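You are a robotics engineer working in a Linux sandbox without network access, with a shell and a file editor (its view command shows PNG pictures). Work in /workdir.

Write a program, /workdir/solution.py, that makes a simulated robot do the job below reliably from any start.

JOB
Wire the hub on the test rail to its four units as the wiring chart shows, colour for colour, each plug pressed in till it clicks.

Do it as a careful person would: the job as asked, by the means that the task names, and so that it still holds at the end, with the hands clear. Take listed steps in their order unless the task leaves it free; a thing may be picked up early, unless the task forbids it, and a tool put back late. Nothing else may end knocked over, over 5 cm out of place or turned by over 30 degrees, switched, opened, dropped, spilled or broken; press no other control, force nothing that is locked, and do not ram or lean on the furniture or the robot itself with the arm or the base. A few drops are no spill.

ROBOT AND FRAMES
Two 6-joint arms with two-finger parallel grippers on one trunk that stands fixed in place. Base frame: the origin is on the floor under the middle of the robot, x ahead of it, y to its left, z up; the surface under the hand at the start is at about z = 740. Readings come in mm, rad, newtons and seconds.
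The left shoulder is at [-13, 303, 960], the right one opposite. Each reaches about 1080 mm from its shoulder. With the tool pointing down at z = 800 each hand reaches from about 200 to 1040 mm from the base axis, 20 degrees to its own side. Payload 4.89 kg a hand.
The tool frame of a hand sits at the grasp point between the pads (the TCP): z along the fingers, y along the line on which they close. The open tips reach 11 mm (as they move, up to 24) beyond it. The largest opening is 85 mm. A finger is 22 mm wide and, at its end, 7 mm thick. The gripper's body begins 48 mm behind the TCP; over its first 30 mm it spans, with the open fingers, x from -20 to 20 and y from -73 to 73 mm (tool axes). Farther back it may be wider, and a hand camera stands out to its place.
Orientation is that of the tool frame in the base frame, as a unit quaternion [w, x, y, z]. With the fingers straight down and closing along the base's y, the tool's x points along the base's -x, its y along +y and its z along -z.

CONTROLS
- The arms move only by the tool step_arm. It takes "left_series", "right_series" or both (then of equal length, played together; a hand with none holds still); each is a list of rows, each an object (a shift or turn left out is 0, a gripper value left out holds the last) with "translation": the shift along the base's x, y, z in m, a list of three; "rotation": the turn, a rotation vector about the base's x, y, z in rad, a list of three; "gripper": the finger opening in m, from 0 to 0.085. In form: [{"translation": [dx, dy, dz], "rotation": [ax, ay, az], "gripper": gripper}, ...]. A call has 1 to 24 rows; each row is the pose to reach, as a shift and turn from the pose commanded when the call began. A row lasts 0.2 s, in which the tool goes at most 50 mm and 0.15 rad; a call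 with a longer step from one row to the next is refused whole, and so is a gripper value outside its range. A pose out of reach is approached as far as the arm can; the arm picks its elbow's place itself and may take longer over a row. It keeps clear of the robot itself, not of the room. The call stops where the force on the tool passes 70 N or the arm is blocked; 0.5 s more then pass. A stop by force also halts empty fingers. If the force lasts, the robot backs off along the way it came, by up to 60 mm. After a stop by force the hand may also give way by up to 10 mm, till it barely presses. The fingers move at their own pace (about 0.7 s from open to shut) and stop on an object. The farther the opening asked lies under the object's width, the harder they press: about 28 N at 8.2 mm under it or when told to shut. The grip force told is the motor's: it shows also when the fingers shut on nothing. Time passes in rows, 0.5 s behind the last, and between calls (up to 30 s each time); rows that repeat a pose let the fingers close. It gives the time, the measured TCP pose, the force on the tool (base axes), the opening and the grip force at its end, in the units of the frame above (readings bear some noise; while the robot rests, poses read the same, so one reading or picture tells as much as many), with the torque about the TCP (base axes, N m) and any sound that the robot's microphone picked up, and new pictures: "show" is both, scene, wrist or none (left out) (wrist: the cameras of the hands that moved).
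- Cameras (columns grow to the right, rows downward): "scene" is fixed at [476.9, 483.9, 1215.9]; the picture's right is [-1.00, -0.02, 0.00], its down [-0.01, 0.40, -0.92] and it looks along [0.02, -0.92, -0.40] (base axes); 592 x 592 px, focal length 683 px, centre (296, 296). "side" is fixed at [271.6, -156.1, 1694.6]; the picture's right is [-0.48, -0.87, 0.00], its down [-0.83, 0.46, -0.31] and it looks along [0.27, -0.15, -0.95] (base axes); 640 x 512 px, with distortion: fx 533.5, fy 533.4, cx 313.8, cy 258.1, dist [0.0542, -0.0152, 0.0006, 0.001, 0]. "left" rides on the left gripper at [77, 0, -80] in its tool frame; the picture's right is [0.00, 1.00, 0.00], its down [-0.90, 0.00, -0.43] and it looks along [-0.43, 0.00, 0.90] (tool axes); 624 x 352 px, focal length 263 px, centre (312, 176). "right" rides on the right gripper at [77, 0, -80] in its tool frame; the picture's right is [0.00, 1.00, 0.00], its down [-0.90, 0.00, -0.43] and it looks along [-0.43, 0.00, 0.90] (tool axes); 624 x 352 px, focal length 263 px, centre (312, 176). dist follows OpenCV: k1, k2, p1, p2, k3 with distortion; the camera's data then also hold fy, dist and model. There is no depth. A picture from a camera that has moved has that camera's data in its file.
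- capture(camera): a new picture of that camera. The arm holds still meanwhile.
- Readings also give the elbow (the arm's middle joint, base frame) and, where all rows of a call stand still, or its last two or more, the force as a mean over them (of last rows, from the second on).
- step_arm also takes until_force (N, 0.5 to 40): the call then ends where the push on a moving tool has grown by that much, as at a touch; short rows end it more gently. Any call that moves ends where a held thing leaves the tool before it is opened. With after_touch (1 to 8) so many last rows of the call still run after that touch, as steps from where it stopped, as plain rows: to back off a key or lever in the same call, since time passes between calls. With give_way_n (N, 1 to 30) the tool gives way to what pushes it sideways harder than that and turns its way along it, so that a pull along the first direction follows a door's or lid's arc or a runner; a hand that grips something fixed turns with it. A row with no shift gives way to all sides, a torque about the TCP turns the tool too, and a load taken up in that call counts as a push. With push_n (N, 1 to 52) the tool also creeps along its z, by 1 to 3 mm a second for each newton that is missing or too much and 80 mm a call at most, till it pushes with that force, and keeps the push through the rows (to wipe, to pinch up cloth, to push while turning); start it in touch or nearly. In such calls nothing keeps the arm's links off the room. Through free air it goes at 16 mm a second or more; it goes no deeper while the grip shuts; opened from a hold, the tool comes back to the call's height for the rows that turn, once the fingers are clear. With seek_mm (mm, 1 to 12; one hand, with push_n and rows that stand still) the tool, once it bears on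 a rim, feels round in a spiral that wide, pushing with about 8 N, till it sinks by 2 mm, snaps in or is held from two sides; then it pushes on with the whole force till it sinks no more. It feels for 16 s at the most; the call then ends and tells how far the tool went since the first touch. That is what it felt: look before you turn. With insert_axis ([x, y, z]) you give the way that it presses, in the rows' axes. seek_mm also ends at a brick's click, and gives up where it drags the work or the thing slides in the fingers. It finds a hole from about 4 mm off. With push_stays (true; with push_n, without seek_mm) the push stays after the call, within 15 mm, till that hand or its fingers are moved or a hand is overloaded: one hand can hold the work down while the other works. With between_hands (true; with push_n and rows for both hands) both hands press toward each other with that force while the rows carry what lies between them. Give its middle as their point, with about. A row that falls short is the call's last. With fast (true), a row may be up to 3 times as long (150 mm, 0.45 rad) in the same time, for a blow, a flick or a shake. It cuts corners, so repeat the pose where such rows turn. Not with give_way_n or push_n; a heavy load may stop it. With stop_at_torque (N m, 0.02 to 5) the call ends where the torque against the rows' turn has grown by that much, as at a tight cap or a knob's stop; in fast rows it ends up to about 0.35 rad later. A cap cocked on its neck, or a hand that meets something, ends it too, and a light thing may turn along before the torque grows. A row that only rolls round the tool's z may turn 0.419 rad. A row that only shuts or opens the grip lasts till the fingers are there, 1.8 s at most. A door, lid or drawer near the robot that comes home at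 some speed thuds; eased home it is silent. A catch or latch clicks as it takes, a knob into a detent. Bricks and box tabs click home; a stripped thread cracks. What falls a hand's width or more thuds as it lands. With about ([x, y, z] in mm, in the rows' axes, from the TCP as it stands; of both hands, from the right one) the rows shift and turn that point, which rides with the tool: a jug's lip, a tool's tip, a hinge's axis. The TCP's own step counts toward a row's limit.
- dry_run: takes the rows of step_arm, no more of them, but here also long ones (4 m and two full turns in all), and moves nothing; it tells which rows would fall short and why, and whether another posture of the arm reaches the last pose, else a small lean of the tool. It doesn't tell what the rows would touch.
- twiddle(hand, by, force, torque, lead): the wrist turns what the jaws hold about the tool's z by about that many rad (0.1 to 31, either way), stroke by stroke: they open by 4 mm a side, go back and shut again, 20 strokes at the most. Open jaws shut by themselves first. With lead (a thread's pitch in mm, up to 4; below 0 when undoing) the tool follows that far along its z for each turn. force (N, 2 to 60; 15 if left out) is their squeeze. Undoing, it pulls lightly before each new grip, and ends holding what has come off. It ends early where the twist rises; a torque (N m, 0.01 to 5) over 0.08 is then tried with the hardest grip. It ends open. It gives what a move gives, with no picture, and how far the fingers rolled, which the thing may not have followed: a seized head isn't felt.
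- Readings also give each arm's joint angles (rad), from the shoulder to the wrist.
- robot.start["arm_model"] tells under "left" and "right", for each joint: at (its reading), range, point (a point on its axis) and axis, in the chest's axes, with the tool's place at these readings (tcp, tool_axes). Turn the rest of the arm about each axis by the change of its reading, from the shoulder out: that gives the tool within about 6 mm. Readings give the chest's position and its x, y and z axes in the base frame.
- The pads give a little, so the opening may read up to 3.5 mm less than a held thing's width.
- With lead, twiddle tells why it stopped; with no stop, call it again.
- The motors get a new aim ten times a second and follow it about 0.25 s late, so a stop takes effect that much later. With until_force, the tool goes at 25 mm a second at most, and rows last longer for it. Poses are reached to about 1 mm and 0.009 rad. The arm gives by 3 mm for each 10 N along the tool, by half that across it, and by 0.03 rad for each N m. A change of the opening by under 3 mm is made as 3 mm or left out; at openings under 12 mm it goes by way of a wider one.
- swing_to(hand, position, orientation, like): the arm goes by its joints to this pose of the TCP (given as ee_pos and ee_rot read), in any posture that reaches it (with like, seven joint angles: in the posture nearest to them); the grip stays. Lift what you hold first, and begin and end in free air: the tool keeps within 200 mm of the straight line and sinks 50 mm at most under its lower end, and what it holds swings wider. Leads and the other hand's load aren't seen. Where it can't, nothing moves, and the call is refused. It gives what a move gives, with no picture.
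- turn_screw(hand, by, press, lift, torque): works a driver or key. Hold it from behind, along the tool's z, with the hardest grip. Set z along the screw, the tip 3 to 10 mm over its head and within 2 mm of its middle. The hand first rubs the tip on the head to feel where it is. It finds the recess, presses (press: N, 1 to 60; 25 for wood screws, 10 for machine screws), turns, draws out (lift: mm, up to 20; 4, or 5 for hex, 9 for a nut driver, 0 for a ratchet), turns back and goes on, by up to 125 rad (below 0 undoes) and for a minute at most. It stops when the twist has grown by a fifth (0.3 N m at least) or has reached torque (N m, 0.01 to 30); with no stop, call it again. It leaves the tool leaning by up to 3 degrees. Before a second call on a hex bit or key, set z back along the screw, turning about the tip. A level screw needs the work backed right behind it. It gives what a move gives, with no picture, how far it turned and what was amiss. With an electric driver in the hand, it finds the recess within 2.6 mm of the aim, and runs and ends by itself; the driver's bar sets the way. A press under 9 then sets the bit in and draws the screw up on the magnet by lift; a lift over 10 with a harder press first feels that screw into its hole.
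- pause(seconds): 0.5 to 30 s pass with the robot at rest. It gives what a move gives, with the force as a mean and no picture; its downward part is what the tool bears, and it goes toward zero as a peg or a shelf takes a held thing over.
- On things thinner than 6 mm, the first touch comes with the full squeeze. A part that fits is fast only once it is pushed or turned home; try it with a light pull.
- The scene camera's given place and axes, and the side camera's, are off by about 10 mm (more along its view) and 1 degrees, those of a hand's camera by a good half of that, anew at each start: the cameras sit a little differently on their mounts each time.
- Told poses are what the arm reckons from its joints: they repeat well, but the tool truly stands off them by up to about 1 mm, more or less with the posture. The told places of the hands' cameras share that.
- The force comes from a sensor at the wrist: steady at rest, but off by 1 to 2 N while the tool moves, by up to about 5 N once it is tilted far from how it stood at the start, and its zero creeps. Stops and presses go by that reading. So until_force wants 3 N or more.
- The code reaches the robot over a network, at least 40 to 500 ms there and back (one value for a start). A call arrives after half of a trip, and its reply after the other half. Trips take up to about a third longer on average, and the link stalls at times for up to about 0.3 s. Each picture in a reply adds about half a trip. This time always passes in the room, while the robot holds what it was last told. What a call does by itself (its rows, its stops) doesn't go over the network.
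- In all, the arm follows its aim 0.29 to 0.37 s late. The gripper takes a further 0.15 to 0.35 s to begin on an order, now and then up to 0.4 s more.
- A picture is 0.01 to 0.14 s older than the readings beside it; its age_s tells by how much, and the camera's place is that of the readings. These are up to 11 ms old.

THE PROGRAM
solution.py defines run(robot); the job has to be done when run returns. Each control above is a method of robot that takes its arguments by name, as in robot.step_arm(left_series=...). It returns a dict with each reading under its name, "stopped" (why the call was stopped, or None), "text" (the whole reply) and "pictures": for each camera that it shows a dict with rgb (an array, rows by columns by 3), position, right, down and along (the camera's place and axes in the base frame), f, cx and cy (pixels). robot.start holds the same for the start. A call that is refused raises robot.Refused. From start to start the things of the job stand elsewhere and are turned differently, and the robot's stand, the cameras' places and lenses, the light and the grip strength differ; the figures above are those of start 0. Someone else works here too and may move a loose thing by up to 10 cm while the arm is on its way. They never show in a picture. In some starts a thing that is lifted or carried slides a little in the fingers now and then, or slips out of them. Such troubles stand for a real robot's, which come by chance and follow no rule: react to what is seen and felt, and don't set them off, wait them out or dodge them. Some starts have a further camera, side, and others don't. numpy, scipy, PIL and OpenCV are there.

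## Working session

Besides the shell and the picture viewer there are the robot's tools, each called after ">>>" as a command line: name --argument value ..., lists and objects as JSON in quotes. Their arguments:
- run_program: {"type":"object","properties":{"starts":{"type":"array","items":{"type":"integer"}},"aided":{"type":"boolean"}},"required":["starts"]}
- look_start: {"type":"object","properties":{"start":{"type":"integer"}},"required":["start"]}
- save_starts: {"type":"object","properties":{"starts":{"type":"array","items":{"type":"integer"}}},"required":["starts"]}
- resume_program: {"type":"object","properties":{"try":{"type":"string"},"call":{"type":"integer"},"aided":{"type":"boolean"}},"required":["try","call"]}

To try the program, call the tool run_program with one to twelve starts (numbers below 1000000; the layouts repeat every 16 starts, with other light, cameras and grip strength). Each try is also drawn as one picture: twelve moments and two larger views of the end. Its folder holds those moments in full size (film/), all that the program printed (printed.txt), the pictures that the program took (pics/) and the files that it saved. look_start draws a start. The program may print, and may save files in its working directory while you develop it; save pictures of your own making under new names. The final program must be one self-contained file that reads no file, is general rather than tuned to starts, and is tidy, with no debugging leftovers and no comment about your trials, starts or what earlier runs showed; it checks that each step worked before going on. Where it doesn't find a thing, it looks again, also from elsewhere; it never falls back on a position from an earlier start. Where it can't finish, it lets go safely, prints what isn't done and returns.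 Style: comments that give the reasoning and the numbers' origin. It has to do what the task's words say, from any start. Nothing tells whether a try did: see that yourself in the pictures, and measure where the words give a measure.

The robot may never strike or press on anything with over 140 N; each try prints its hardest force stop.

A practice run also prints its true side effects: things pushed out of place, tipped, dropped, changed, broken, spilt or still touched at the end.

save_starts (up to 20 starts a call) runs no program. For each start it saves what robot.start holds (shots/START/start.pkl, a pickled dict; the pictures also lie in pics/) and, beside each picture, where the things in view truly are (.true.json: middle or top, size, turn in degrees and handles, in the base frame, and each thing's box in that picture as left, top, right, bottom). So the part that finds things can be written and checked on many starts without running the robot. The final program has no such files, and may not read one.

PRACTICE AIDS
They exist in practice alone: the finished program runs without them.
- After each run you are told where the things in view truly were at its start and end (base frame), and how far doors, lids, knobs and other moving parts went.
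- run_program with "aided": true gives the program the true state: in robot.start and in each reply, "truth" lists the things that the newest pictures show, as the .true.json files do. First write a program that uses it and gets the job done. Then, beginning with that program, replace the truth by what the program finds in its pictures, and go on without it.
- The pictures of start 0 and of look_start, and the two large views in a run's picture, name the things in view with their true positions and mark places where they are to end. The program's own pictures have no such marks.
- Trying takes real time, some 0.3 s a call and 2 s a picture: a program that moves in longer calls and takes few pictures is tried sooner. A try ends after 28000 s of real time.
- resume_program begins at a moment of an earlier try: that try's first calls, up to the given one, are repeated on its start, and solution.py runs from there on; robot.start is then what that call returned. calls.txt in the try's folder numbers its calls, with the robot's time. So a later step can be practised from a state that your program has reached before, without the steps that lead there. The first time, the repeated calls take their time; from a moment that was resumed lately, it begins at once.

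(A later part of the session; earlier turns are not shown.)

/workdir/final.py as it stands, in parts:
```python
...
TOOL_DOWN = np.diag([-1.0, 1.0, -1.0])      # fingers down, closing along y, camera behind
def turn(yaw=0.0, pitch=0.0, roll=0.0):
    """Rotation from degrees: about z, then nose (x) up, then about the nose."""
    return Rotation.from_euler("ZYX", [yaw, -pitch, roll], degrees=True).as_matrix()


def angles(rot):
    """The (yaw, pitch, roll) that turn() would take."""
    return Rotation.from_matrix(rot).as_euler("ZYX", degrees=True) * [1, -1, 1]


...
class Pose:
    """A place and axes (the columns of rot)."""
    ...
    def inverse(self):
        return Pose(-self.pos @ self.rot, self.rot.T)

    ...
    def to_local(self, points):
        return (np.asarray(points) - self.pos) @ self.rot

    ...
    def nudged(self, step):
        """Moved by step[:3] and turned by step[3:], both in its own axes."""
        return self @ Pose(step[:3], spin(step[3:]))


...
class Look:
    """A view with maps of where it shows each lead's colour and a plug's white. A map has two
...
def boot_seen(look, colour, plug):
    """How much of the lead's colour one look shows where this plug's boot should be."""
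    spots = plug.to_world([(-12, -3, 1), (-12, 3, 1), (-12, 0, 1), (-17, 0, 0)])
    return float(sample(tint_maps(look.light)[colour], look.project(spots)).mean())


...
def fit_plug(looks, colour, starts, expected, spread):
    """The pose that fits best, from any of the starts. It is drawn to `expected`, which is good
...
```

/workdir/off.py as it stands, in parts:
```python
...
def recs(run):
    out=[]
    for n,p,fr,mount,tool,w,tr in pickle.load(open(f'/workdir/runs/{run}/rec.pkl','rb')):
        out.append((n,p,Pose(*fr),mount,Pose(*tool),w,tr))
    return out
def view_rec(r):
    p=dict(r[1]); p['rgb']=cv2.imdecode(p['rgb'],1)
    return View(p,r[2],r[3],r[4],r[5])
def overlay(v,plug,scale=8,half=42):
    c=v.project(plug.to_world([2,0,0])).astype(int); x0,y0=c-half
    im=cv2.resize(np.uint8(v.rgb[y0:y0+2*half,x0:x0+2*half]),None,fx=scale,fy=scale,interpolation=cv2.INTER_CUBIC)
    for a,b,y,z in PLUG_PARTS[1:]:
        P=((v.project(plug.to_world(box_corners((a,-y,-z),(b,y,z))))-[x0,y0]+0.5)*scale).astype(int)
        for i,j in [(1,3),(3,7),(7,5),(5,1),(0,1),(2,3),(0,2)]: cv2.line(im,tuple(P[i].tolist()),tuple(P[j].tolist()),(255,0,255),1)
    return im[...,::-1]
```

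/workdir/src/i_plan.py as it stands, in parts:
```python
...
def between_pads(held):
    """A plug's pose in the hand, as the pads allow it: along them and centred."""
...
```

```bash
cd /workdir && grep -h -A6 ">wire.*TELEM" runs/020*/log.txt | grep "line_up\|=press" | sed 's/\.0\b//g' | cut -c1-120; cat > t14.py <<'E'
from off import *
R=recs('020_start5'); ims=[]
for r in R:
    if r[0] in (100,365):
        col='yellow' if r[0]==100 else 'red'
        held=between_pads(Pose([-5.7,0,20.2] if r[0]==100 else [-6.9,0,17.8],TOOL_DOWN@turn(0,-2,0)))
        t=max((t for t in r[6] if 'lead plug' in t['name']),key=lambda t:-np.linalg.norm(r[2].to_local(t['centre'])-r[4].pos))
        print(r[4].to_local(r[2].to_local(t['centre'])).round(1),t['tilt'])
        look=Look(view_rec(r)); e=r[4]@held
        for s in [e]+[e.nudged([x,0,0,0,p,0]) for x in (-3,3) for p in (-.3,.3)]:
            p,m=fit_plug([look],col,[s],e,np.array([3,1,1,.1,.3,.1])); q=r[4].inverse()@p
            print(q.pos.round(1),angles(TOOL_DOWN@q.rot).round(),round(m*1000,2),boot_seen(look,col,p))
        print(np.median(look.view.rgb,axis=(0,1)), (look.view.rgb/look.light)[0,0])
        ims.append(np.uint8(np.clip(overlay(look.view,e,5,38)*1.6,0,255)))
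        ims.append(cv2.resize(np.uint8(look.view.rgb[...,::-1]),(674,380)))
cv2.imwrite('v/a.png',np.vstack([np.hstack(ims[:2]),np.hstack(ims[2:])]))
E
python t14.py
```

```text
  =line_up 306 [<-6.4,0.5,23.9|0,-1,-16> <-14.9,-200.8,77.5|0,1,-12>]
  =press 316 CLICK -6.6:3 -6.4:7 -5.8:9 -4.8:9 -3.7:12 -0.6:7 yz [0.4, 0.3] [-0, 0.2] w 15.60
  =line_up 322 [<-6,0.5,23.4|0,-2,-15> <-14.8,-201,77.3|0,2,-11>]
  =press 333 CLICK -6.9:3 -6:5 -5.6:7 -4.2:9 -3.6:12 -3.2:13 0.5:9 yz [0.3, 0.4] [-0.5, 0.1] w 15.70
  =line_up 336 [<-6.1,0.5,23.6|-0,-2,-16> <-14.7,-200.8,77.4|0,2,-12>]
  =press 346 CLICK -6.7:3 -6.1:5 -5.8:9 -5.4:13 -3.6:12 -0.6:8 yz [0.4, 0.3] [0.2, 0.1] w 15.60
  =line_up 415 [<-6.6,0.5,23.6|0,-1,-15> <-15.1,-201,77.5|0,1,-11>]
  =press 426 CLICK -6.3:4 -5.6:5 -5.4:7 -3.6:10 -3.2:12 -2.5:13 0.4:7 yz [0.2, 0.7] [-0.1, -0.5] w 15.50
  =line_up 372 [<-6.5,0.6,24.4|0,-1,-18> <-14.8,-200,78.1|0,1,-14>]
  =press 383 CLICK -6.3:2 -5.7:4 -5:8 -4.1:11 -3.2:11 -2.7:12 0.6:8 yz [0.1, 0.1] [0.7, -1.1] w 15.60
[-6.8  0.6 20.1] 90
[-6.2  0.4 20.4] [ 2. -0.  6.] 7.08 0.9987486600875854
[-6.2  0.6 19.6] [ 3. 15.  6.] 9.53 1.0
[-4.4  0.4 20.1] [  3. -10.   5.] 7.3 0.9985253810882568
[-6.6  0.4 19.6] [2. 6. 5.] 7.02 0.9988462328910828
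[-1.2  0.6 18.5] [  6. -32.   5.] 9.45 0.9991863965988159
[104. 119. 118.] [115. 132. 131.]
[-7.6  0.4 20. ] 102
[-9.7 -0.3 19.9] [ 1. -5.  2.] 8.74 0.5756528377532959
[-6.8 -0.2 20.2] [ 0. 10.  4.] 5.61 0.9129340052604675
[-1.3  0.4 19.6] [  5. -32.   6.] 9.14 0.963948130607605
[-9.4 -0.  19.5] [ 2. -5.  4.] 9.77 0.5546284317970276
[-13.4  -0.1  20.6] [  3. -16.   3.] 12.32 0.1024928018450737
[ 91. 105. 104.] [105. 121. 120.]/workdir/t14.py:13: RuntimeWarning: invalid value encountered in divide
  print(np.median(look.view.rgb,axis=(0,1)), (look.view.rgb/look.light)[0,0])
```

View /workdir/v/a.png

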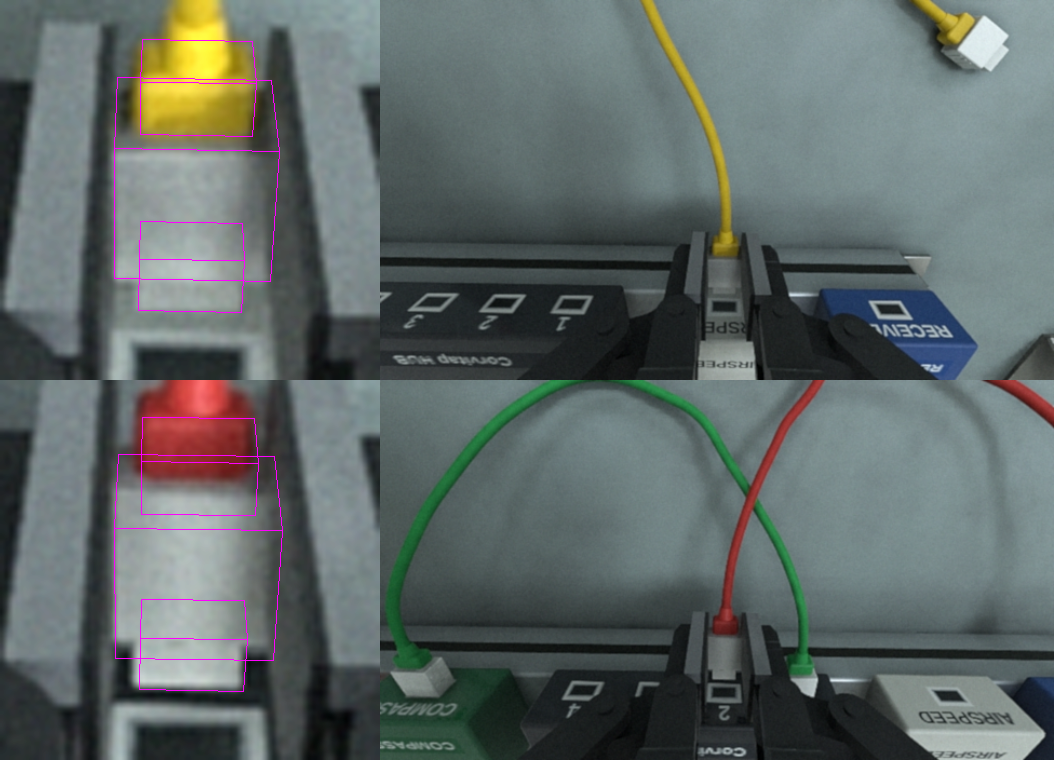

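```bash
cd /workdir && ls && cat build.sh && wc -l src/*.py dev.py && cat src/a_base.py src/b_hand.py
```

```text
build.sh
common.py
dev.py
e0.npy
final.py
keep
lg.sh
lib0.py
off.py
pics
runs
shots
sm.py
solution.py
src
start0
t1.py
t10.py
t11.py
t12.py
t13.py
t14.py
t2.py
t3.py
t4.py
t5.py
t6.py
t7.py
t8.py
t9.py
top.py
v
x3.py
#!/bin/bash
cd /workdir; cat src/[a-p]_*.py > final.py; if [ "$1" = final ]; then cp final.py solution.py; else cat final.py dev.py $1 > solution.py; fi; python -m pyflakes final.py 2>/dev/null; python -c "import ast;ast.parse(open('solution.py').read())"
   75 src/a_base.py
   74 src/b_hand.py
   46 src/c_view.py
   31 src/collect.py
  104 src/d_rail.py
  160 src/e_leads.py
  104 src/f_fit.py
   31 src/g_chart.py
   82 src/h_scene.py
  166 src/i_plan.py
  353 src/j_job.py
    8 src/x0.py
   35 src/x1.py
   34 src/x2.py
  104 dev.py
 1407 total
import itertools
from collections import Counter, namedtuple
from functools import cached_property

import cv2
import numpy as np
from scipy import ndimage
from scipy.optimize import isotonic_regression, least_squares
from scipy.spatial import cKDTree
from scipy.spatial.transform import Rotation

# ---------------------------------------------------------------------------------------------
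# The things of the job. Lengths are in mm, measured in calibrated hand-camera pictures.
# ---------------------------------------------------------------------------------------------

# Where each socket sits along the rail, from the hub's middle, positive to the robot's left.
SOCKETS = {"RECEIVER": 205.0, "AIRSPEED": 125.0, "HUB 1": 51.0, "HUB 2": 17.0,
           "HUB 3": -17.0, "HUB 4": -51.0, "COMPASS": -125.0, "TELEMETRY": -205.0}
COLOURS = ("red", "yellow", "green", "blue")
SOCKET_HEIGHT = 54.2        # a socket's middle above the bench
BENCH_GUESS = 740.0         # given with the task; the calibration measures it anew

# A wall runs along the bench's right edge, 330 mm from the hub's middle. The right forearm ends
# 175 mm to the right of the wrist's middle, which lies 242 mm behind the TCP (the arm's model).
WALL = -330.0
WRIST_LIMIT = WALL + 175.0
WRIST = np.array([0.0, 0.0, -242.0])

UP = np.array([0.0, 0.0, 1.0])
TOOL_DOWN = np.diag([-1.0, 1.0, -1.0])      # fingers down, closing along y, camera behind


def turn(yaw=0.0, pitch=0.0, roll=0.0):
    """Rotation from degrees: about z, then nose (x) up, then about the nose."""
    return Rotation.from_euler("ZYX", [yaw, -pitch, roll], degrees=True).as_matrix()


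def angles(rot):
    """The (yaw, pitch, roll) that turn() would take."""
    return Rotation.from_matrix(rot).as_euler("ZYX", degrees=True) * [1, -1, 1]


def spin(vector):
    return Rotation.from_rotvec(vector).as_matrix()


class Pose:
    """A place and axes (the columns of rot)."""

    def __init__(self, pos, rot):
        self.pos, self.rot = np.array(pos, float), np.array(rot, float)

    def __matmul__(self, other):
        return Pose(self.to_world(other.pos), self.rot @ other.rot)

    def inverse(self):
        return Pose(-self.pos @ self.rot, self.rot.T)

    def to_world(self, points):
        return np.asarray(points) @ self.rot.T + self.pos

    def to_local(self, points):
        return (np.asarray(points) - self.pos) @ self.rot

    def shifted(self, by):
        return Pose(self.pos + by, self.rot)

    def nudged(self, step):
        """Moved by step[:3] and turned by step[3:], both in its own axes."""
        return self @ Pose(step[:3], spin(step[3:]))


def swing_between(first, second):
    """The rotation vector that turns one pose into the other."""
    return Rotation.from_matrix(second.rot @ first.rot.T).as_rotvec()


# ---------------------------------------------------------------------------------------------
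# Moving a hand
# ---------------------------------------------------------------------------------------------

class Hand:
    """One arm, driven to absolute poses in a frame of our choice. step_arm counts from the
    commanded pose, so that is kept here, apart from the measured one."""

    def __init__(self, robot, side):
        self.robot, self.side = robot, side
        self.reply = robot.start
        self.frame = Pose(np.zeros(3), np.eye(3))
        self.aim = self.pose
        self.wrist_limit = -np.inf  # every row keeps the wrist's y above this
        self.mount = np.zeros(6)    # how the camera truly sits, against its told place

    @property
    def pose(self):
        w, x, y, z = self.reply[self.side + "_ee_rot"]
        rot = Rotation.from_quat([x, y, z, w]).as_matrix()
        return self.frame.inverse() @ Pose(self.reply[self.side + "_ee_pos"], rot)

    @property
    def width(self):
        return self.reply[self.side + "_grip_width"]

    @property
    def force(self):
        reading = self.reply.get(self.side + "_mean force") or self.reply[self.side + "_ft_force"]
        return np.array(reading) @ self.frame.rot

    @property
    def clicked(self):
        return any(word in str(self.reply.get("heard")) for word in ("snap", "click"))

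    def work_in(self, frame):
        self.aim = frame.inverse() @ self.frame @ self.aim
        self.frame = frame

    def move(self, *targets, step=40.0, grip=None, rest=1, show="none", **options):
        """Go straight through the targets, by `step` mm a row at most, and rest for some rows.
        Returns False if the robot stopped on the way."""
        path, last = [], self.aim
        for target in targets:
            shift = target.pos - last.pos
            swing = swing_between(last, target)
            count = int(max(1, np.ceil(np.linalg.norm(shift) / step), np.ceil(np.linalg.norm(swing) / 0.13)))
            path += [Pose(last.pos + shift * k / count, spin(swing * k / count) @ last.rot)
                     for k in range(1, count + 1)]
            last = target
        path += [last] * rest
        path = [p.shifted([0, max(0, self.wrist_limit - p.to_world(WRIST)[1]), 0]) for p in path]
        while path:
            part, path = path[:24], path[24:]
            rows = [{"translation": (self.frame.rot @ (p.pos - self.aim.pos) / 1000).tolist(),
                     "rotation": (self.frame.rot @ swing_between(self.aim, p)).tolist()} for p in part]
            if grip is not None:
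                rows[0]["gripper"] = grip / 1000
            self.reply = self.robot.step_arm(**{self.side + "_series": rows},
                                             show="none" if path else show, **options)
            if self.reply["stopped"]:
                self.aim = self.pose
                return False
            self.aim = part[-1]
        return True

    def look(self, *targets, **options):
        """Go through the targets and take a picture, once the arm (0.37 s late) has settled."""
        self.move(*targets, rest=2, show="wrist", **options)
        if self.side not in self.reply["pictures"]:
            self.move(rest=2, show="wrist")
        return View(self.reply["pictures"][self.side], self.frame, self.mount, self.pose, self.width)
```

```bash
cd /workdir && cat src/j_job.py
```

```text
# ---------------------------------------------------------------------------------------------
# The job
# ---------------------------------------------------------------------------------------------

def camera_at(x, y, z, yaw, pitch):
    """The tool's pose that puts its camera here (it rides at 77, 0, -80)."""
    rot = turn(yaw, pitch) @ TOOL_DOWN
    return Pose(np.array([x, y, z]) - rot @ [77, 0, -80], rot)


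# Camera places, as for camera_at. The first ones face the sockets from different sides and
# slopes, which tells the camera's mounting from the rail's place.
RAIL_VIEWS = [(-150, 150, 165, -42, 35), (-150, 90, 200, 20, 20), (-190, 0, 130, 0, 48),
              (-150, -90, 200, -20, 20), (-150, -105, 165, 40, 30), (-105, 0, 210, 0, 8)]
CHART_VIEWS = [(-130, 0, 240, 0, 58), (-130, 90, 270, 0, 60), (-130, -90, 270, 0, 60), (-200, 0, 320, 0, 60)]
# These show each part of the work area at least three times.
BENCH_VIEWS = [(-45, -140, 290, 0, -20), (-60, 10, 290, 0, -20), (-45, 160, 290, 0, -20),
               (-210, 190, 290, 0, -20), (-270, 70, 290, 0, -20), (-190, -50, 290, 0, -20),
               (-260, -140, 290, 0, -20)]

CARRY_HEIGHT = 76.0     # a wired lead arches up to 60 mm over the bench
STAND_OFF = 19.0        # from home; the nose is then 12 mm before the socket, and both show
ARCH_REACH = 140.0      # and out to 130 mm from the sockets
PARKING = -335.0        # where a waiting lead's bend is put; the bench ends at -390
ROUNDS = 40             # of looking and acting; a smooth job takes 13
SNAG = 6.0             # N; a lead weighs next to nothing, so this much means it is caught


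class GiveUp(Exception):
    pass


class Wiring:
    def __init__(self, robot):
        self.hand = Hand(robot, "right")
        self.chart = {}
        self.seated = {}            # socket: colour
        self.tries = Counter()
        self.lanes = None

    # ---- Getting ready ----

    def find_rail(self):
        """Find the rail and calibrate the camera on it. The hand goes low only after this."""
        hand = self.hand
        for x, y, z in [(490, -270, 160), (520, -200, 200), (440, -300, 220), (560, -100, 200)]:
            first = hand.look(camera_at(x, y, BENCH_GUESS + z, 0, 52), grip=0)
            rail, match = search_rail(first, Pose([x + 250, y, BENCH_GUESS], np.eye(3)), 130, 130,
                                      np.arange(-12, 13, 1.0), np.arange(-15, 16, 3.0))
            if match < 0.5:
                continue
            hand.wrist_limit = rail.pos[1] + WRIST_LIMIT
            views, rails = [first], [rail]
            for place in RAIL_VIEWS:
                views.append(hand.look(rail @ camera_at(*place)))
                rails.append(search_rail(views[-1], rail, 30, 30, np.arange(-3, 3.1, 0.5), np.arange(-12, 13, 2.0))[0])
            rail, mount, sightings, miss = fit_rail_and_mount(views, rails)
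            if sightings >= 25 and miss < 0.5 and abs(mount[:3]).max() < 25 and abs(rail.pos[2] - BENCH_GUESS) < 15:
                hand.mount, hand.wrist_limit = mount, WRIST_LIMIT
                hand.work_in(rail)
                return
        raise GiveUp("the test rail was not found")

    def find_chart(self):
        for place in CHART_VIEWS:
            self.chart = read_chart(self.hand.look(camera_at(*place))) or {}
            if self.chart:
                return
        raise GiveUp("the wiring chart could not be read")

    def survey(self):
        """Look the bench over, with the fingers shut so that they hide little."""
        hand = self.hand
        hand.move(raised(hand.aim, 100), rest=0)
        places = [camera_at(*place) for place in BENCH_VIEWS]
        nearest = np.argmin([np.linalg.norm(place.pos - hand.aim.pos) for place in places])
        scene = Scene([Look(hand.look(place, grip=0)) for place in places[nearest:] + places[:nearest]], self.seated)
        self.seated = dict(scene.seated)
        return scene

    # ---- Taking hold and letting go ----

    def go_over(self, grip, distance):
        """Open the fingers and bring them to this distance from the grip."""
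        self.hand.move(raised(backed(grip.tool, distance), 100), grip=grip.opening, rest=0)
        return self.hand.move(backed(grip.tool, distance), step=25, until_force=SNAG)

    def close_on(self, grip):
        """Go down into the grip, feeling for the bench, and shut. False if something was in the way."""
        hand = self.hand
        if not hand.move(backed(grip.tool, 4), step=5, until_force=5):
            return False
        if not hand.move(backed(grip.tool, -2.5 if grip.on_bench else 0), step=0.8, until_force=4):
            if (grip.tool.pos - hand.aim.pos) @ grip.tool.rot[:, 2] > 3:
                return False
            hand.move(hand.aim.shifted(0.4 * UP))
        hand.move(grip=0, rest=7)
        return True

    def let_go(self, opening):
        self.hand.move(grip=opening, rest=5)
        self.hand.move(raised(backed(self.hand.aim, 30), 100), step=15, rest=0)

    # ---- Dragging a lead by its cable ----

    def drag(self, grip, motion):
        hand = self.hand
        if self.go_over(grip, 12) and self.close_on(grip) and 1 < hand.width < 7:
            start = hand.aim.shifted(6 * UP)    # clear of cables that lie in the way
            if hand.move(start, motion @ start, step=10, until_force=SNAG):
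                down = motion @ start.shifted(-4.5 * UP)
                hand.move(down, step=2, until_force=5)
        self.let_go(CABLE_OPENING)

    def plan_parking(self, scene, colour):
        """A grip and a motion that draw a lead back by its bend into its lane."""
        cable, plugs = scene.cables[colour], scene.loose[colour]
        ends = np.array([plug.pos for plug in plugs]) if plugs else cable[[cable[:, 0].argmax()]]
        bend = cable[cKDTree(ends).query(cable)[0].argmax()]
        forward = ends.mean(axis=0) - bend
        heading = np.degrees(np.arctan2(forward[1], forward[0]))
        motion = flat_motion(bend, heading, [PARKING, self.lanes.get(colour, 0)], heading - np.clip(heading, -60, 60))
        return grip_on_cable(scene, colour, lambda point: 0.06 * np.linalg.norm(point - bend), motion), motion

    def park_a_lead(self, scene):
        """Wired leads arch over the bench before the rail, and would trap what lies there. So the
        waiting leads are drawn back first. Returns whether there was one to draw back."""
        plans = []
        for colour in COLOURS:
            plugs = scene.loose[colour]
            clear = len(plugs) == 2 and all(p.pos[0] < -ARCH_REACH for p in plugs) and any(p.pos[1] > WRIST_LIMIT + 10 for p in plugs)
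            if scene.ends_left(colour) == 2 and not clear and len(scene.cables[colour]) > 30 and self.tries["park", colour] < 3:
                grip, motion = self.plan_parking(scene, colour)
                if grip:
                    # From the left first: the lanes lie further left than the leads do.
                    plans.append((grip.cost - 0.003 * self.lanes.get(colour, 0) + self.tries["park", colour], colour, grip, motion))
        if plans:
            _, colour, grip, motion = min(plans, key=lambda plan: plan[0])
            self.tries["park", colour] += 1
            self.drag(grip, motion)
        return bool(plans)

    def free_plug(self, scene, colour, plug):
        """Drag a plug that can't be taken where it lies, by its cable, to an open place."""
        own = scene.points(colour)
        others = cKDTree(np.concatenate([scene.others(colour), own[np.linalg.norm(own - plug.pos, axis=1) > 60]])[:, :2])
        partners = [p.pos for p in scene.loose[colour] if p is not plug]
        anchors = [socket_point(s) for s, c in scene.seated.items() if c == colour]
        heading = angles(plug.rot)[0]
        places = []
        for place in itertools.product(np.arange(-290, -ARCH_REACH - 10, 15.0), np.arange(-130, 270, 15.0)):
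            way = np.linalg.norm(place - plug.pos[:2])
            gap = min([others.query(place)[0]] + [np.linalg.norm(p[:2] - place) for p in partners])
            stretch = sum(max(0, np.linalg.norm(a[:2] - place) - 200) for a in anchors)
            if way > 25:
                places.append((0.01 * way + 0.1 * max(0, 40 - gap) + 0.05 * stretch, place))
        for _, place in sorted(places)[:12:3]:
            motion = flat_motion(plug.pos, heading, place, heading - np.clip(heading, -45, 45))
            grip = grip_on_cable(scene, colour, lambda point: 0.04 * np.linalg.norm(point - plug.to_world([-40, 0, 0])), motion)
            if grip:
                self.drag(grip, motion)
                return True
        return False

    # ---- Wiring ----

    def pick_plug(self, colour, plug, grip):
        """Take a plug, after a last look: it may have been moved. Returns its pose in the hand."""
        hand = self.hand
        if not self.go_over(grip, 22):
            return None
        look = Look(hand.look())
        now = settled(fit_plug([look], colour, [plug], plug, np.array([3, 3, 0.1, 0.02, 0.02, 0.15]))[0])
        if np.linalg.norm(now.pos - plug.pos) > 4 or boot_seen(look, colour, now) < 0.4:
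            return None
        grip = grip._replace(tool=flat_motion(plug.pos, angles(plug.rot)[0], now.pos, angles(now.rot)[0]) @ grip.tool)
        hand.move(backed(grip.tool, 14), rest=0)
        if not self.close_on(grip) or not 13 < hand.width < 18:
            return None
        return between_pads(hand.pose.inverse() @ now)

    def see_held(self, look, colour, held):
        """The plug's pose in the hand as this look shows it; None if it isn't plainly there."""
        before = expected = look.view.tool @ held
        for _ in range(3):
            starts = [expected] + [expected.nudged([x, 0, 0, 0, pitch, 0]) for x in (-3, 3) for pitch in (-0.3, 0.3)]
            plug = fit_plug([look], colour, starts, expected, np.array([3, 1, 1, 0.1, 0.3, 0.1]))[0]
            if np.linalg.norm(plug.pos - expected.pos) < 2.5:
                break
            expected = plug
        if boot_seen(look, colour, plug) < 0.4 or np.linalg.norm(plug.pos - expected.pos) > 2.5:
            return None
        # One picture tells the distance poorly (to 0.9 mm, and 1.5 mm too far as the pads cover
        # the body's edges). So the known distance is kept, the more the less the plug has moved.
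        sight = plug.to_world([12, 0, 0]) - look.eye
        sight /= np.linalg.norm(sight)
        back = before.pos - plug.pos
        moved = np.linalg.norm(np.cross(back, sight) @ look.view.tool.rot[:, 1])
        trust = 0.9 ** 2 / (0.9 ** 2 + 0.3 ** 2 + (1.5 * moved) ** 2)
        plug = plug.shifted(sight * (trust * (back @ sight) - (1 - trust) * 1.5))
        return between_pads(look.view.tool.inverse() @ plug)

    def carry(self, socket, held, first_end):
        """Bring the held plug over the wired leads and down before its socket."""
        hand = self.hand
        front = tool_for_plug(socket, held)
        if front is None:
            return False
        front = front.shifted([-STAND_OFF, 0, 0])
        over = front.shifted((CARRY_HEIGHT - SOCKET_HEIGHT) * UP)
        x, _, z = (hand.aim @ held).pos
        if x > -20 and z > 40:      # it hangs in a socket
            hand.move(hand.aim.shifted([-12, 0, 0]), step=2)
        start = hand.aim.shifted(max(0, CARRY_HEIGHT - z) * UP)
        if first_end:
            # Sideways first, so that the other end is dragged along outside the arches.
            way = Pose([min(start.pos[0], -70), *over.pos[1:]], over.rot)
        else:
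            # The lead is too short for a detour. The hand has turned before it nears the units.
            way = Pose(over.pos + (start.pos - over.pos) * 0.25, over.rot)
            way.pos[0] = min(way.pos[0], -60)
        return hand.move(start, way, over, front, step=10, until_force=SNAG)

    def line_up(self, colour, socket, held):
        """Set the nose before the socket, by looks that show both. Returns the plug's pose in the
        hand and the tool's pose at which it would be home, or None twice."""
        hand = self.hand
        for _ in range(3):
            look = Look(hand.look())
            held = self.see_held(look, colour, held)
            home = held and tool_for_plug(socket, held)
            if not home:
                return None, None
            mouth = spot_socket(look.view, Pose(np.zeros(3), np.eye(3)), socket, 2.5)
            if mouth is not None:
                # This sighting is about as good as the rail's calibration: take their mean.
                home = home.shifted((mouth - socket_point(socket)) / 2)
            front = home.shifted([-STAND_OFF, 0, 0])
            near = np.linalg.norm(front.pos - hand.aim.pos) < 2.5 and np.linalg.norm(swing_between(hand.aim, front)) < 0.08
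            if near:
                break
            if not hand.move(front, step=3, until_force=SNAG):
                return None, None
        return held, home

    def press_home(self, home):
        """Push the nose in, in steps of up to 5 N (the arm gives), till the latch clicks.

        The slot takes it with a force that rises to 15 N over 4.5 mm, while the rim doesn't yield.
        Each step also gives way to the sideways force, so the slot's bevel centres the nose."""
        hand = self.hand
        hand.move(home.shifted([-10.5, 0, 0]), step=3, rest=3)
        zero, touch, force = hand.force, None, np.zeros(3)
        # At 3 mm beyond home the plug has slid in the fingers, and they are about to meet the unit.
        while hand.pose.pos[0] < home.pos[0] + 3 and not hand.clicked:
            hand.move(hand.aim.shifted([1.5, *(0.2 * force[1:] * (touch is not None))]), rest=3)
            force = hand.force - zero
            if touch is None and -force[0] > 2:
                touch = hand.pose.pos[0]
            if -force[0] > 11.5 and -force[0] > min(26, 11.5 + 5 * max(0, hand.pose.pos[0] - touch - 0.7)):
                break
        clicked = hand.clicked
        hand.move(hand.aim.shifted([hand.pose.pos[0] - hand.aim.pos[0], 0, 0]), step=1.5, rest=2)
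        return clicked

    def insert(self, colour, socket, held):
        """Try for the slot, which takes the nose from 1 mm off, at the aim and then round it."""
        hand = self.hand
        for side, up in [(0, 0), (0, -1), (0, 1), (-1, 0), (1, 0), (0, 0)]:
            held, home = self.line_up(colour, socket, held)
            if not home:
                return False
            if self.press_home(home.shifted([0, side, up])):
                return True
            hand.move(hand.aim.shifted([home.pos[0] - STAND_OFF - hand.aim.pos[0], 0, 0]), step=2)
        return False

    def put_back(self, grip):
        """Lay the held plug down where it was taken (the place is free), for a fresh grip."""
        hand = self.hand
        spot = grip.tool.shifted([min(0, -50 - grip.tool.pos[0]), 0, 0])
        if hand.move(raised(hand.aim, CARRY_HEIGHT), raised(spot, CARRY_HEIGHT), step=10, until_force=SNAG):
            if hand.move(raised(spot, 15), step=10, until_force=5):
                hand.move(spot.shifted(UP), step=1.5, until_force=4)

    def wire(self, scene, colour, plug, socket, grip):
        held = self.pick_plug(colour, plug, grip)
        if held:
            if self.carry(socket, held, scene.ends_left(colour) == 2) and self.insert(colour, socket, held):
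                self.seated[socket] = colour
            elif self.hand.width > 8:
                self.put_back(grip)
        self.let_go(PLUG_OPENING)

    def options(self, scene, colour):
        """Each way to go on with a lead, as (cost, plug, socket, grip or None)."""
        sockets = [socket for socket in self.chart[colour] if socket not in scene.seated]
        for plug, socket in itertools.product(scene.loose[colour], sockets):
            grip = grip_on_plug(scene, colour, plug, socket)
            way = socket_point(socket)[1] - plug.pos[1]
            cost = (grip.cost if grip else 20) + 0.005 * abs(way)
            # The plug on the side of its socket goes first, or its cable would cover the other.
            cost += sum(1.5 for other in scene.loose[colour] if (other.pos[1] - plug.pos[1]) * way > 0)
            # The tilted grip for a socket by the wall needs a plug that still lies flat.
            cost += 3 * any(SOCKETS[other] < WRIST_LIMIT for other in sockets if other != socket)
            yield cost, plug, socket, grip

    def wire_an_end(self, scene):
        """Finish a lead that is begun, else begin the easiest. Returns whether anything was done."""
        plans = []
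        for colour in COLOURS:
            # The lead that has to go furthest comes last, when the bench is clear for it.
            rank = -30 * (scene.ends_left(colour) == 1) + 8 * self.tries["wire", colour]
            rank += 6 * any(SOCKETS[socket] < WRIST_LIMIT for socket in self.chart[colour])
            plans += [(rank + cost, colour, *rest) for cost, *rest in self.options(scene, colour)]
        for _, colour, plug, socket, grip in sorted(plans, key=lambda plan: plan[0]):
            if grip and grip.cost < 3.5 + 2 * self.tries["free", colour]:
                self.tries["wire", colour] += 1
                self.wire(scene, colour, plug, socket, grip)
                if socket in self.seated:
                    self.tries["wire", colour] = self.tries["free", colour] = 0
                return True
            if self.tries["free", colour] < 5 and self.free_plug(scene, colour, plug):
                self.tries["free", colour] += 1
                return True
        return False

    def work(self):
        self.find_rail()
        self.find_chart()
        for _ in range(ROUNDS):
            scene = self.survey()
            if len(self.seated) == len(SOCKETS):
                return
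            self.lanes = self.lanes or lanes(scene)
            if not (self.park_a_lead(scene) or self.wire_an_end(scene)):
                self.tries["idle"] += 1
                if self.tries["idle"] > 2:
                    break
        raise GiveUp("no way was found to go on")


def run(robot):
    # The right arm does the job; the left one may start in its way, and goes to its own side.
    left = Hand(robot, "left")
    left.move(Pose([420, 330, 1120], TOOL_DOWN))
    job = Wiring(robot)
    try:
        job.work()
    except GiveUp as reason:
        print("Not done:", reason, "- still empty:", ", ".join(s for s in SOCKETS if s not in job.seated))
```

```bash
cd /workdir && cat src/c_view.py src/d_rail.py src/e_leads.py
```

```text
# ---------------------------------------------------------------------------------------------
# Pictures
# ---------------------------------------------------------------------------------------------

def sample(image, pixels):
    """Bilinear values at an array of (column, row); 0 outside the picture."""
    flat = np.asarray(pixels, np.float32).reshape(-1, 2)
    count = len(flat)
    grid = np.zeros((count // 1024 + 1) * 1024 * 2, np.float32)    # remap takes no longer rows
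    grid[:2 * count] = flat.ravel()
    values = cv2.remap(image, grid.reshape(-1, 1024, 2), None, cv2.INTER_LINEAR)
    return values.reshape((-1,) + image.shape[2:])[:count].reshape(np.shape(pixels)[:-1] + image.shape[2:])


class View:
    """One picture of a hand camera, with the camera's corrected pose."""

    def __init__(self, picture, frame, mount, tool, opening):
        self.rgb = np.asarray(picture["rgb"], np.float32)
        self.darkest = self.rgb.min(axis=2)
        u, _, vt = np.linalg.svd(np.array([picture["right"], picture["down"], picture["along"]], float).T)
        self.told = frame.inverse() @ Pose(picture["position"], u @ vt)
        self.camera = self.told.nudged(mount)
        self.focal = float(picture["f"])
        self.centre = np.array([picture["cx"], picture["cy"]]) - 0.5    # pixel middles count from 0
        self.tool, self.opening = tool, opening

    @property
    def pixels(self):
        rows, columns = self.darkest.shape
        return np.stack(np.meshgrid(np.arange(columns), np.arange(rows)), -1)

    def project(self, points, camera=None):
        local = (camera or self.camera).to_local(points)
        return local[..., :2] / np.maximum(local[..., 2:], 1.0) * self.focal + self.centre

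    def rays(self, pixels):
        flat = (np.asarray(pixels, float) - self.centre) / self.focal
        return np.concatenate([flat, np.ones_like(flat[..., :1])], -1) @ self.camera.rot.T

    def on_level(self, pixels, height):
        """Where the pixels' rays meet a level plane."""
        rays = self.rays(pixels)
        return self.camera.pos + rays * (height - self.camera.pos[2]) / np.minimum(rays[..., 2:], -1e-3)


# ---------------------------------------------------------------------------------------------
# The rail. Its frame lies on the bench under the hub's middle, in the plane of the sockets:
# x points into the sockets, y to the left along the rail, z up.
# ---------------------------------------------------------------------------------------------

def socket_point(name):
    return np.array([0.0, SOCKETS[name], SOCKET_HEIGHT])


def correlate(patch, pattern):
    """Normalised correlation; 4 grey levels are added to the spread so that grain scores low."""
    pattern = pattern - pattern.mean()
    ones = np.ones_like(pattern) / pattern.size
    mean, square, product = (cv2.matchTemplate(a, b, cv2.TM_CCORR) for a, b in
                             ((patch, ones), (patch ** 2, ones), (patch, pattern / pattern.size)))
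    return product / (pattern.std() * np.sqrt(np.maximum(square - mean ** 2, 0) + 4.0 ** 2))


def socket_match(view, rail, middle, reach_y, reach_z, per_mm):
    """How much each place of the front plane, within reach of `middle` (rail frame), looks like
    a socket: a light frame of 16 x 11 round a dark slot of 12 x 7. Rows run up, columns left."""
    def grid(half_y, half_z):
        ny, nz = round(half_y * per_mm), round(half_z * per_mm)
        return np.meshgrid(np.arange(-ny, ny + 1) / per_mm, np.arange(-nz, nz + 1) / per_mm)

    y, z = grid(8, 5)
    pattern = cv2.GaussianBlur(np.float32((abs(y) > 6.0) | (abs(z) > 3.5)), (0, 0), 0.5 * per_mm)
    y, z = grid(8 + reach_y, 5 + reach_z)
    pixels = view.project(rail.to_world(middle + np.stack([0 * y, y, z], -1)))
    # The darkest channel keeps the white frame and dims the units' colours.
    patch = sample(view.darkest, pixels)
    # The rail's black groove fits the frame's level bars too, so the upright bars must also fit.
    band = slice(3 * per_mm, -3 * per_mm)
    return correlate(patch, pattern) * np.clip(correlate(patch[band], pattern[band]) / 0.6, 0, 1)


def search_rail(view, guess, reach_x, reach_y, yaws, heights):
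    """The rail pose near `guess` whose eight sockets fit one picture best, and the mean match."""
    xs = np.arange(-reach_x, reach_x + 1, 1.5)
    span = reach_y + 260
    scores = np.float32([socket_match(view, guess, np.array([x, 0, SOCKET_HEIGHT]), span, 0, 2)[0] for x in xs])
    scores = ndimage.maximum_filter(np.clip(scores, 0, 1), (1, 3))
    eye = guess.to_local(view.camera.pos)
    best = (-1.0, guess)
    for yaw, height in itertools.product(yaws, heights):
        # Sockets at another height show on this plane as a row that is scaled about the camera.
        scale = (eye[2] - SOCKET_HEIGHT) / (eye[2] - SOCKET_HEIGHT - height)
        total = 0
        for along in SOCKETS.values():
            dx, dy, _ = scale * along * turn(yaw)[:, 1]
            total += cv2.warpAffine(scores, np.float32([[1, 0, -2 * dy], [0, 1, -dx / 1.5]]), scores.shape[::-1])
        row, column = np.unravel_index(np.argmax(total), total.shape)
        if total.max() / 8 > best[0]:
            middle = eye[:2] + (np.array([xs[row], column / 2 - span]) - eye[:2]) / scale
            best = (total.max() / 8, guess @ Pose([*middle, height], turn(yaw)))
    return best[1], best[0]


def spot_socket(view, rail, name, reach):
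    """A socket's middle as this picture shows it (rail frame), or None if it isn't plain."""
    per_mm = 4
    match = socket_match(view, rail, socket_point(name), reach, reach, per_mm)
    row, column = np.unravel_index(np.argmax(match), match.shape)
    if match.max() < 0.65 or not (0 < row < match.shape[0] - 1 and 0 < column < match.shape[1] - 1):
        return None

    def peak(a, b, c):
        return 0.5 * (a - c) / (a - 2 * b + c - 1e-9)

    dy = column + peak(*match[row, column - 1:column + 2])
    dz = row + peak(*match[row - 1:row + 2, column])
    return socket_point(name) + [0, dy / per_mm - reach, dz / per_mm - reach]


def fit_rail_and_mount(views, rails):
    """Adjust the rail's pose and the camera's mounting together to the sockets in all views.
    `rails` holds a rough rail pose for each view. Returns rail, mount, sightings, miss in px."""
    rail, unknowns = rails[-1], np.zeros(10)

    def moved(x):
        return rail @ Pose(x[6:9], turn(x[9]))

    for reach in (4, 2):
        seen = []
        for view, rough in zip(views, rails):
            spots = {name: spot_socket(view, rough, name, reach) for name in SOCKETS}
            seen += [(view, socket_point(name), view.project(rough.to_world(spot)))
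                     for name, spot in spots.items() if spot is not None]

        def misses(x):
            cameras = {view: view.told.nudged(x[:6]) for view in views}
            pose = moved(x)
            pixels = [view.project(pose.to_world(point), cameras[view]) - pixel for view, point, pixel in seen]
            # The mounting is stated to be off by about 6 mm and 0.01 rad; a sighting by 0.3 px.
            return np.concatenate(pixels + [0.3 * x[:3] / 6, 0.3 * x[3:6] / 0.01])

        fit = least_squares(misses, unknowns, loss="soft_l1", f_scale=0.4, x_scale=[1, 1, 1, .01, .01, .01, 1, 1, 1, 1])
        unknowns = fit.x
        for view in views:
            view.camera = view.told.nudged(unknowns[:6])
        rails = [moved(unknowns)] * len(views)
    return moved(unknowns), unknowns[:6], len(seen), float(np.median(abs(fit.fun)))


# ---------------------------------------------------------------------------------------------
# Finding cables and plugs. From here on all places are in the rail's frame.
# ---------------------------------------------------------------------------------------------

# The leads' colours as multiples of the bench's, which takes out the light and the colour cast.
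PAINT = {"red": (1.12, 0.33, 0.31), "yellow": (1.30, 1.00, 0.33),
         "green": (0.34, 0.85, 0.46), "blue": (0.34, 0.56, 1.13)}
WHITE = (1.58, 1.47, 1.48)
WORK_AREA = np.array([[-385.0, -325.0], [6.0, 312.0]])      # the free bench before the rail

# A plug, from its body's middle, x toward the nose: (from x, to x, half width, half height) of
# the cable's sleeve, the coloured boot, the white body and the white nose.
PLUG_PARTS = np.array([[-21.0, -14.0, 2.2, 2.2], [-14.0, -8.0, 5.1, 3.1],
                       [-8.0, 8.0, 7.4, 5.0], [8.0, 15.0, 5.1, 2.5]])
TIP = 24.0      # the nearly shut fingertips' reach beyond the TCP


def box_corners(low, high):
    return np.array(list(itertools.product(*zip(low, high))), float)


PLUG_CORNERS = np.concatenate([box_corners((a, -y, -z), (b, y, z)) for a, b, y, z in PLUG_PARTS])


def gripper_tiers(opening):
    """The gripper as tiers that widen upward: (height above the tips, half x, half y)."""
    half = opening / 2
    return [(0, 11, half + 7), (18, 13.5, half + 12), (30, 13.5, half + 18),
            (39, 20, half + 32), (55, 20, half + 47), (88, 40, 62)]


def chroma(rgb):
    """A colour's departure from grey, whatever its brightness (damped in the dark)."""
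    rgb = np.asarray(rgb, np.float32)
    mean = rgb.mean(axis=-1, keepdims=True)
    return (rgb - mean) / (mean + 0.08)


def tint_maps(light):
    """For each lead, how much of its colour each pixel holds."""
    seen = chroma(cv2.GaussianBlur(light, (0, 0), 0.6))
    strength = np.linalg.norm(seen, axis=-1) + 1e-6
    maps = {}
    for colour, paint in PAINT.items():
        full = chroma(paint)
        hue_match = seen @ full / (strength * np.linalg.norm(full))
        # Red and yellow, the nearest pair, are 45 degrees of hue apart: cut off at about 20.
        maps[colour] = np.clip(strength / np.linalg.norm(full), 0, 1) * np.clip((hue_match - 0.9) / 0.06, 0, 1)
    return maps


class Look:
    """A view with maps of where it shows each lead's colour and a plug's white. A map has two
    layers: the share seen (0 to 1), and whether the pixel can tell anything at all."""

    def __init__(self, view):
        self.view, self.project, self.eye = view, view.project, view.camera.pos
        self.clear = np.ones_like(view.darkest)     # not hidden by the fingers
        tiers = gripper_tiers(view.opening)
        for side, ((low, x, y), (high, _, _)) in itertools.product((-1, 1), zip(tiers[:-1], tiers[1:])):
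            finger = box_corners((-x, side * view.opening / 2, TIP - high), (x, side * y, TIP - low))
            cv2.fillConvexPoly(self.clear, cv2.convexHull(np.int32(view.project(view.tool.to_world(finger)))), 0)
        # The units (from 38 mm up) and the chart behind them have the leads' colours too.
        self.before_rail = self.clear * (view.on_level(view.pixels, 38)[..., 0] < -1)
        on_bench = (self.before_rail > 0) & in_work_area(view.on_level(view.pixels, 0))
        if on_bench.sum() < 2000:
            on_bench[:len(on_bench) // 3] = True
        self.light = view.rgb / np.median(view.rgb[on_bench], axis=0).astype(np.float32)

    @cached_property
    def tints(self):
        return {colour: np.dstack([tint * self.before_rail, self.before_rail])
                for colour, tint in tint_maps(self.light).items()}

    @cached_property
    def white(self):
        """Brighter, in all channels, than the bench nearby (the arm casts wide shadows)."""
        darkest = self.light.min(axis=-1)
        nearby = cv2.medianBlur(np.uint8(np.clip(np.where(self.before_rail, darkest, 1) * 100, 0, 255)), 61)
        share = np.clip((darkest * 100 / np.maximum(nearby, 40) - 1.05) / 0.25, 0, 1)
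        return np.float32(np.dstack([share * self.clear, self.clear]))


def in_work_area(points):
    return np.all((points[..., :2] > WORK_AREA[0]) & (points[..., :2] < WORK_AREA[1]), -1)


def votes(looks, maps, points):
    """The sum of the maps at these points over the looks that show them, and how many do."""
    both = sum(sample(values, look.project(points)) for look, values in zip(looks, maps))
    return both[..., 0], both[..., 1]


def thinned(points, cell):
    return points[np.unique(np.round(points / cell), axis=0, return_index=True)[1]]


def find_cable(looks, colour):
    """Points of a lead: each pixel of its colour is set at the height where the looks agree."""
    heights = np.arange(2.0, 100.0, 1.5)
    maps = [cv2.GaussianBlur(look.tints[colour], (0, 0), 0.8) for look in looks]
    found = [np.zeros((0, 3))]
    for look, layers in zip(looks, maps):
        tint = layers[..., 0]
        crest = (tint > 0.45) & (tint > 0.9 * cv2.dilate(tint, np.ones((3, 3))))
        pixels = np.argwhere(crest)[:, ::-1]
        if len(pixels):
            points = np.stack([look.view.on_level(pixels, height) for height in heights], 1)
            total, count = votes(looks, maps, points)
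            # Few looks agree by chance more easily than many, hence the 0.6.
            agreement = np.where(in_work_area(points) & (count > 2.5), total / (count + 0.6), 0) - 0.0005 * heights
            best = points[np.arange(len(points)), agreement.argmax(axis=1)]
            found.append(best[agreement.max(axis=1) > 0.45])
    points = np.concatenate(found)
    if len(points):
        points = points[cKDTree(points).query_ball_point(points, 3.5, return_length=True) >= 6]
    return thinned(points, 2.0)


def plug_likeness(looks, colour, positions, rots):
    """How much the looks show a plug of this colour at each of the poses, from 0 to 1."""
    def mean(maps, spots):
        total, count = votes(looks, maps, positions[:, None] + np.einsum("nij,kj->nki", rots, np.float32(spots)))
        return (total / (count + 0.2)).mean(axis=1)

    tints, whites = [look.tints[colour] for look in looks], [look.white for look in looks]
    boot = mean(tints, [(-11.5, -3.2, 1), (-11.5, 3.2, 1), (-11.5, 0, 1), (-17, 0, 0), (-22, 0, 0)])
    body = mean(whites, [(x, y, 3.5) for x in (-3, 4) for y in (-3.5, 3.5)])
    nose = mean(whites, [(12, -2, 1.5), (12, 2, 1.5)])
    beside = mean(tints, [(-20, -7, 0), (-20, 7, 0), (0, 0, 3)])
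    return np.sqrt(boot * body) * (0.7 + 0.3 * nose) * (1 - 0.5 * beside)


def find_plugs(looks, colour, cable):
    """Rough poses of likely plugs, as (likeness, pose): each cable point is tried as a boot."""
    boots = thinned(cable, 2.5)
    if len(boots):
        ring = np.array([turn(yaw)[:, 0] * 11 + 2 * UP for yaw in range(0, 360, 20)])
        total, count = votes(looks, [look.white for look in looks], boots[:, None] + ring)
        boots = boots[(total / (count + 0.2)).max(axis=1) > 0.25]
    if not len(boots):
        return []
    turns = np.array([turn(yaw, pitch) for yaw in range(0, 360, 10) for pitch in (-45, -20, 0, 20)])
    rots = np.tile(turns, (len(boots), 1, 1))
    positions = np.repeat(boots, len(turns), axis=0) + 11.5 * rots[:, :, 0]
    likeness = plug_likeness(looks, colour, positions, rots) * (positions[:, 2] > 2) - 0.1 * abs(rots[:, 2, 0])
    found = []
    while len(found) < 4 and likeness.max() > 0.3:
        best = likeness.argmax()
        found.append((float(likeness[best]), Pose(positions[best], rots[best])))
        likeness[np.linalg.norm(positions - positions[best], axis=1) < 14] = 0
    return found


def boot_seen(look, colour, plug):
    """How much of the lead's colour one look shows where this plug's boot should be."""
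    spots = plug.to_world([(-12, -3, 1), (-12, 3, 1), (-12, 0, 1), (-17, 0, 0)])
    return float(sample(tint_maps(look.light)[colour], look.project(spots)).mean())
```

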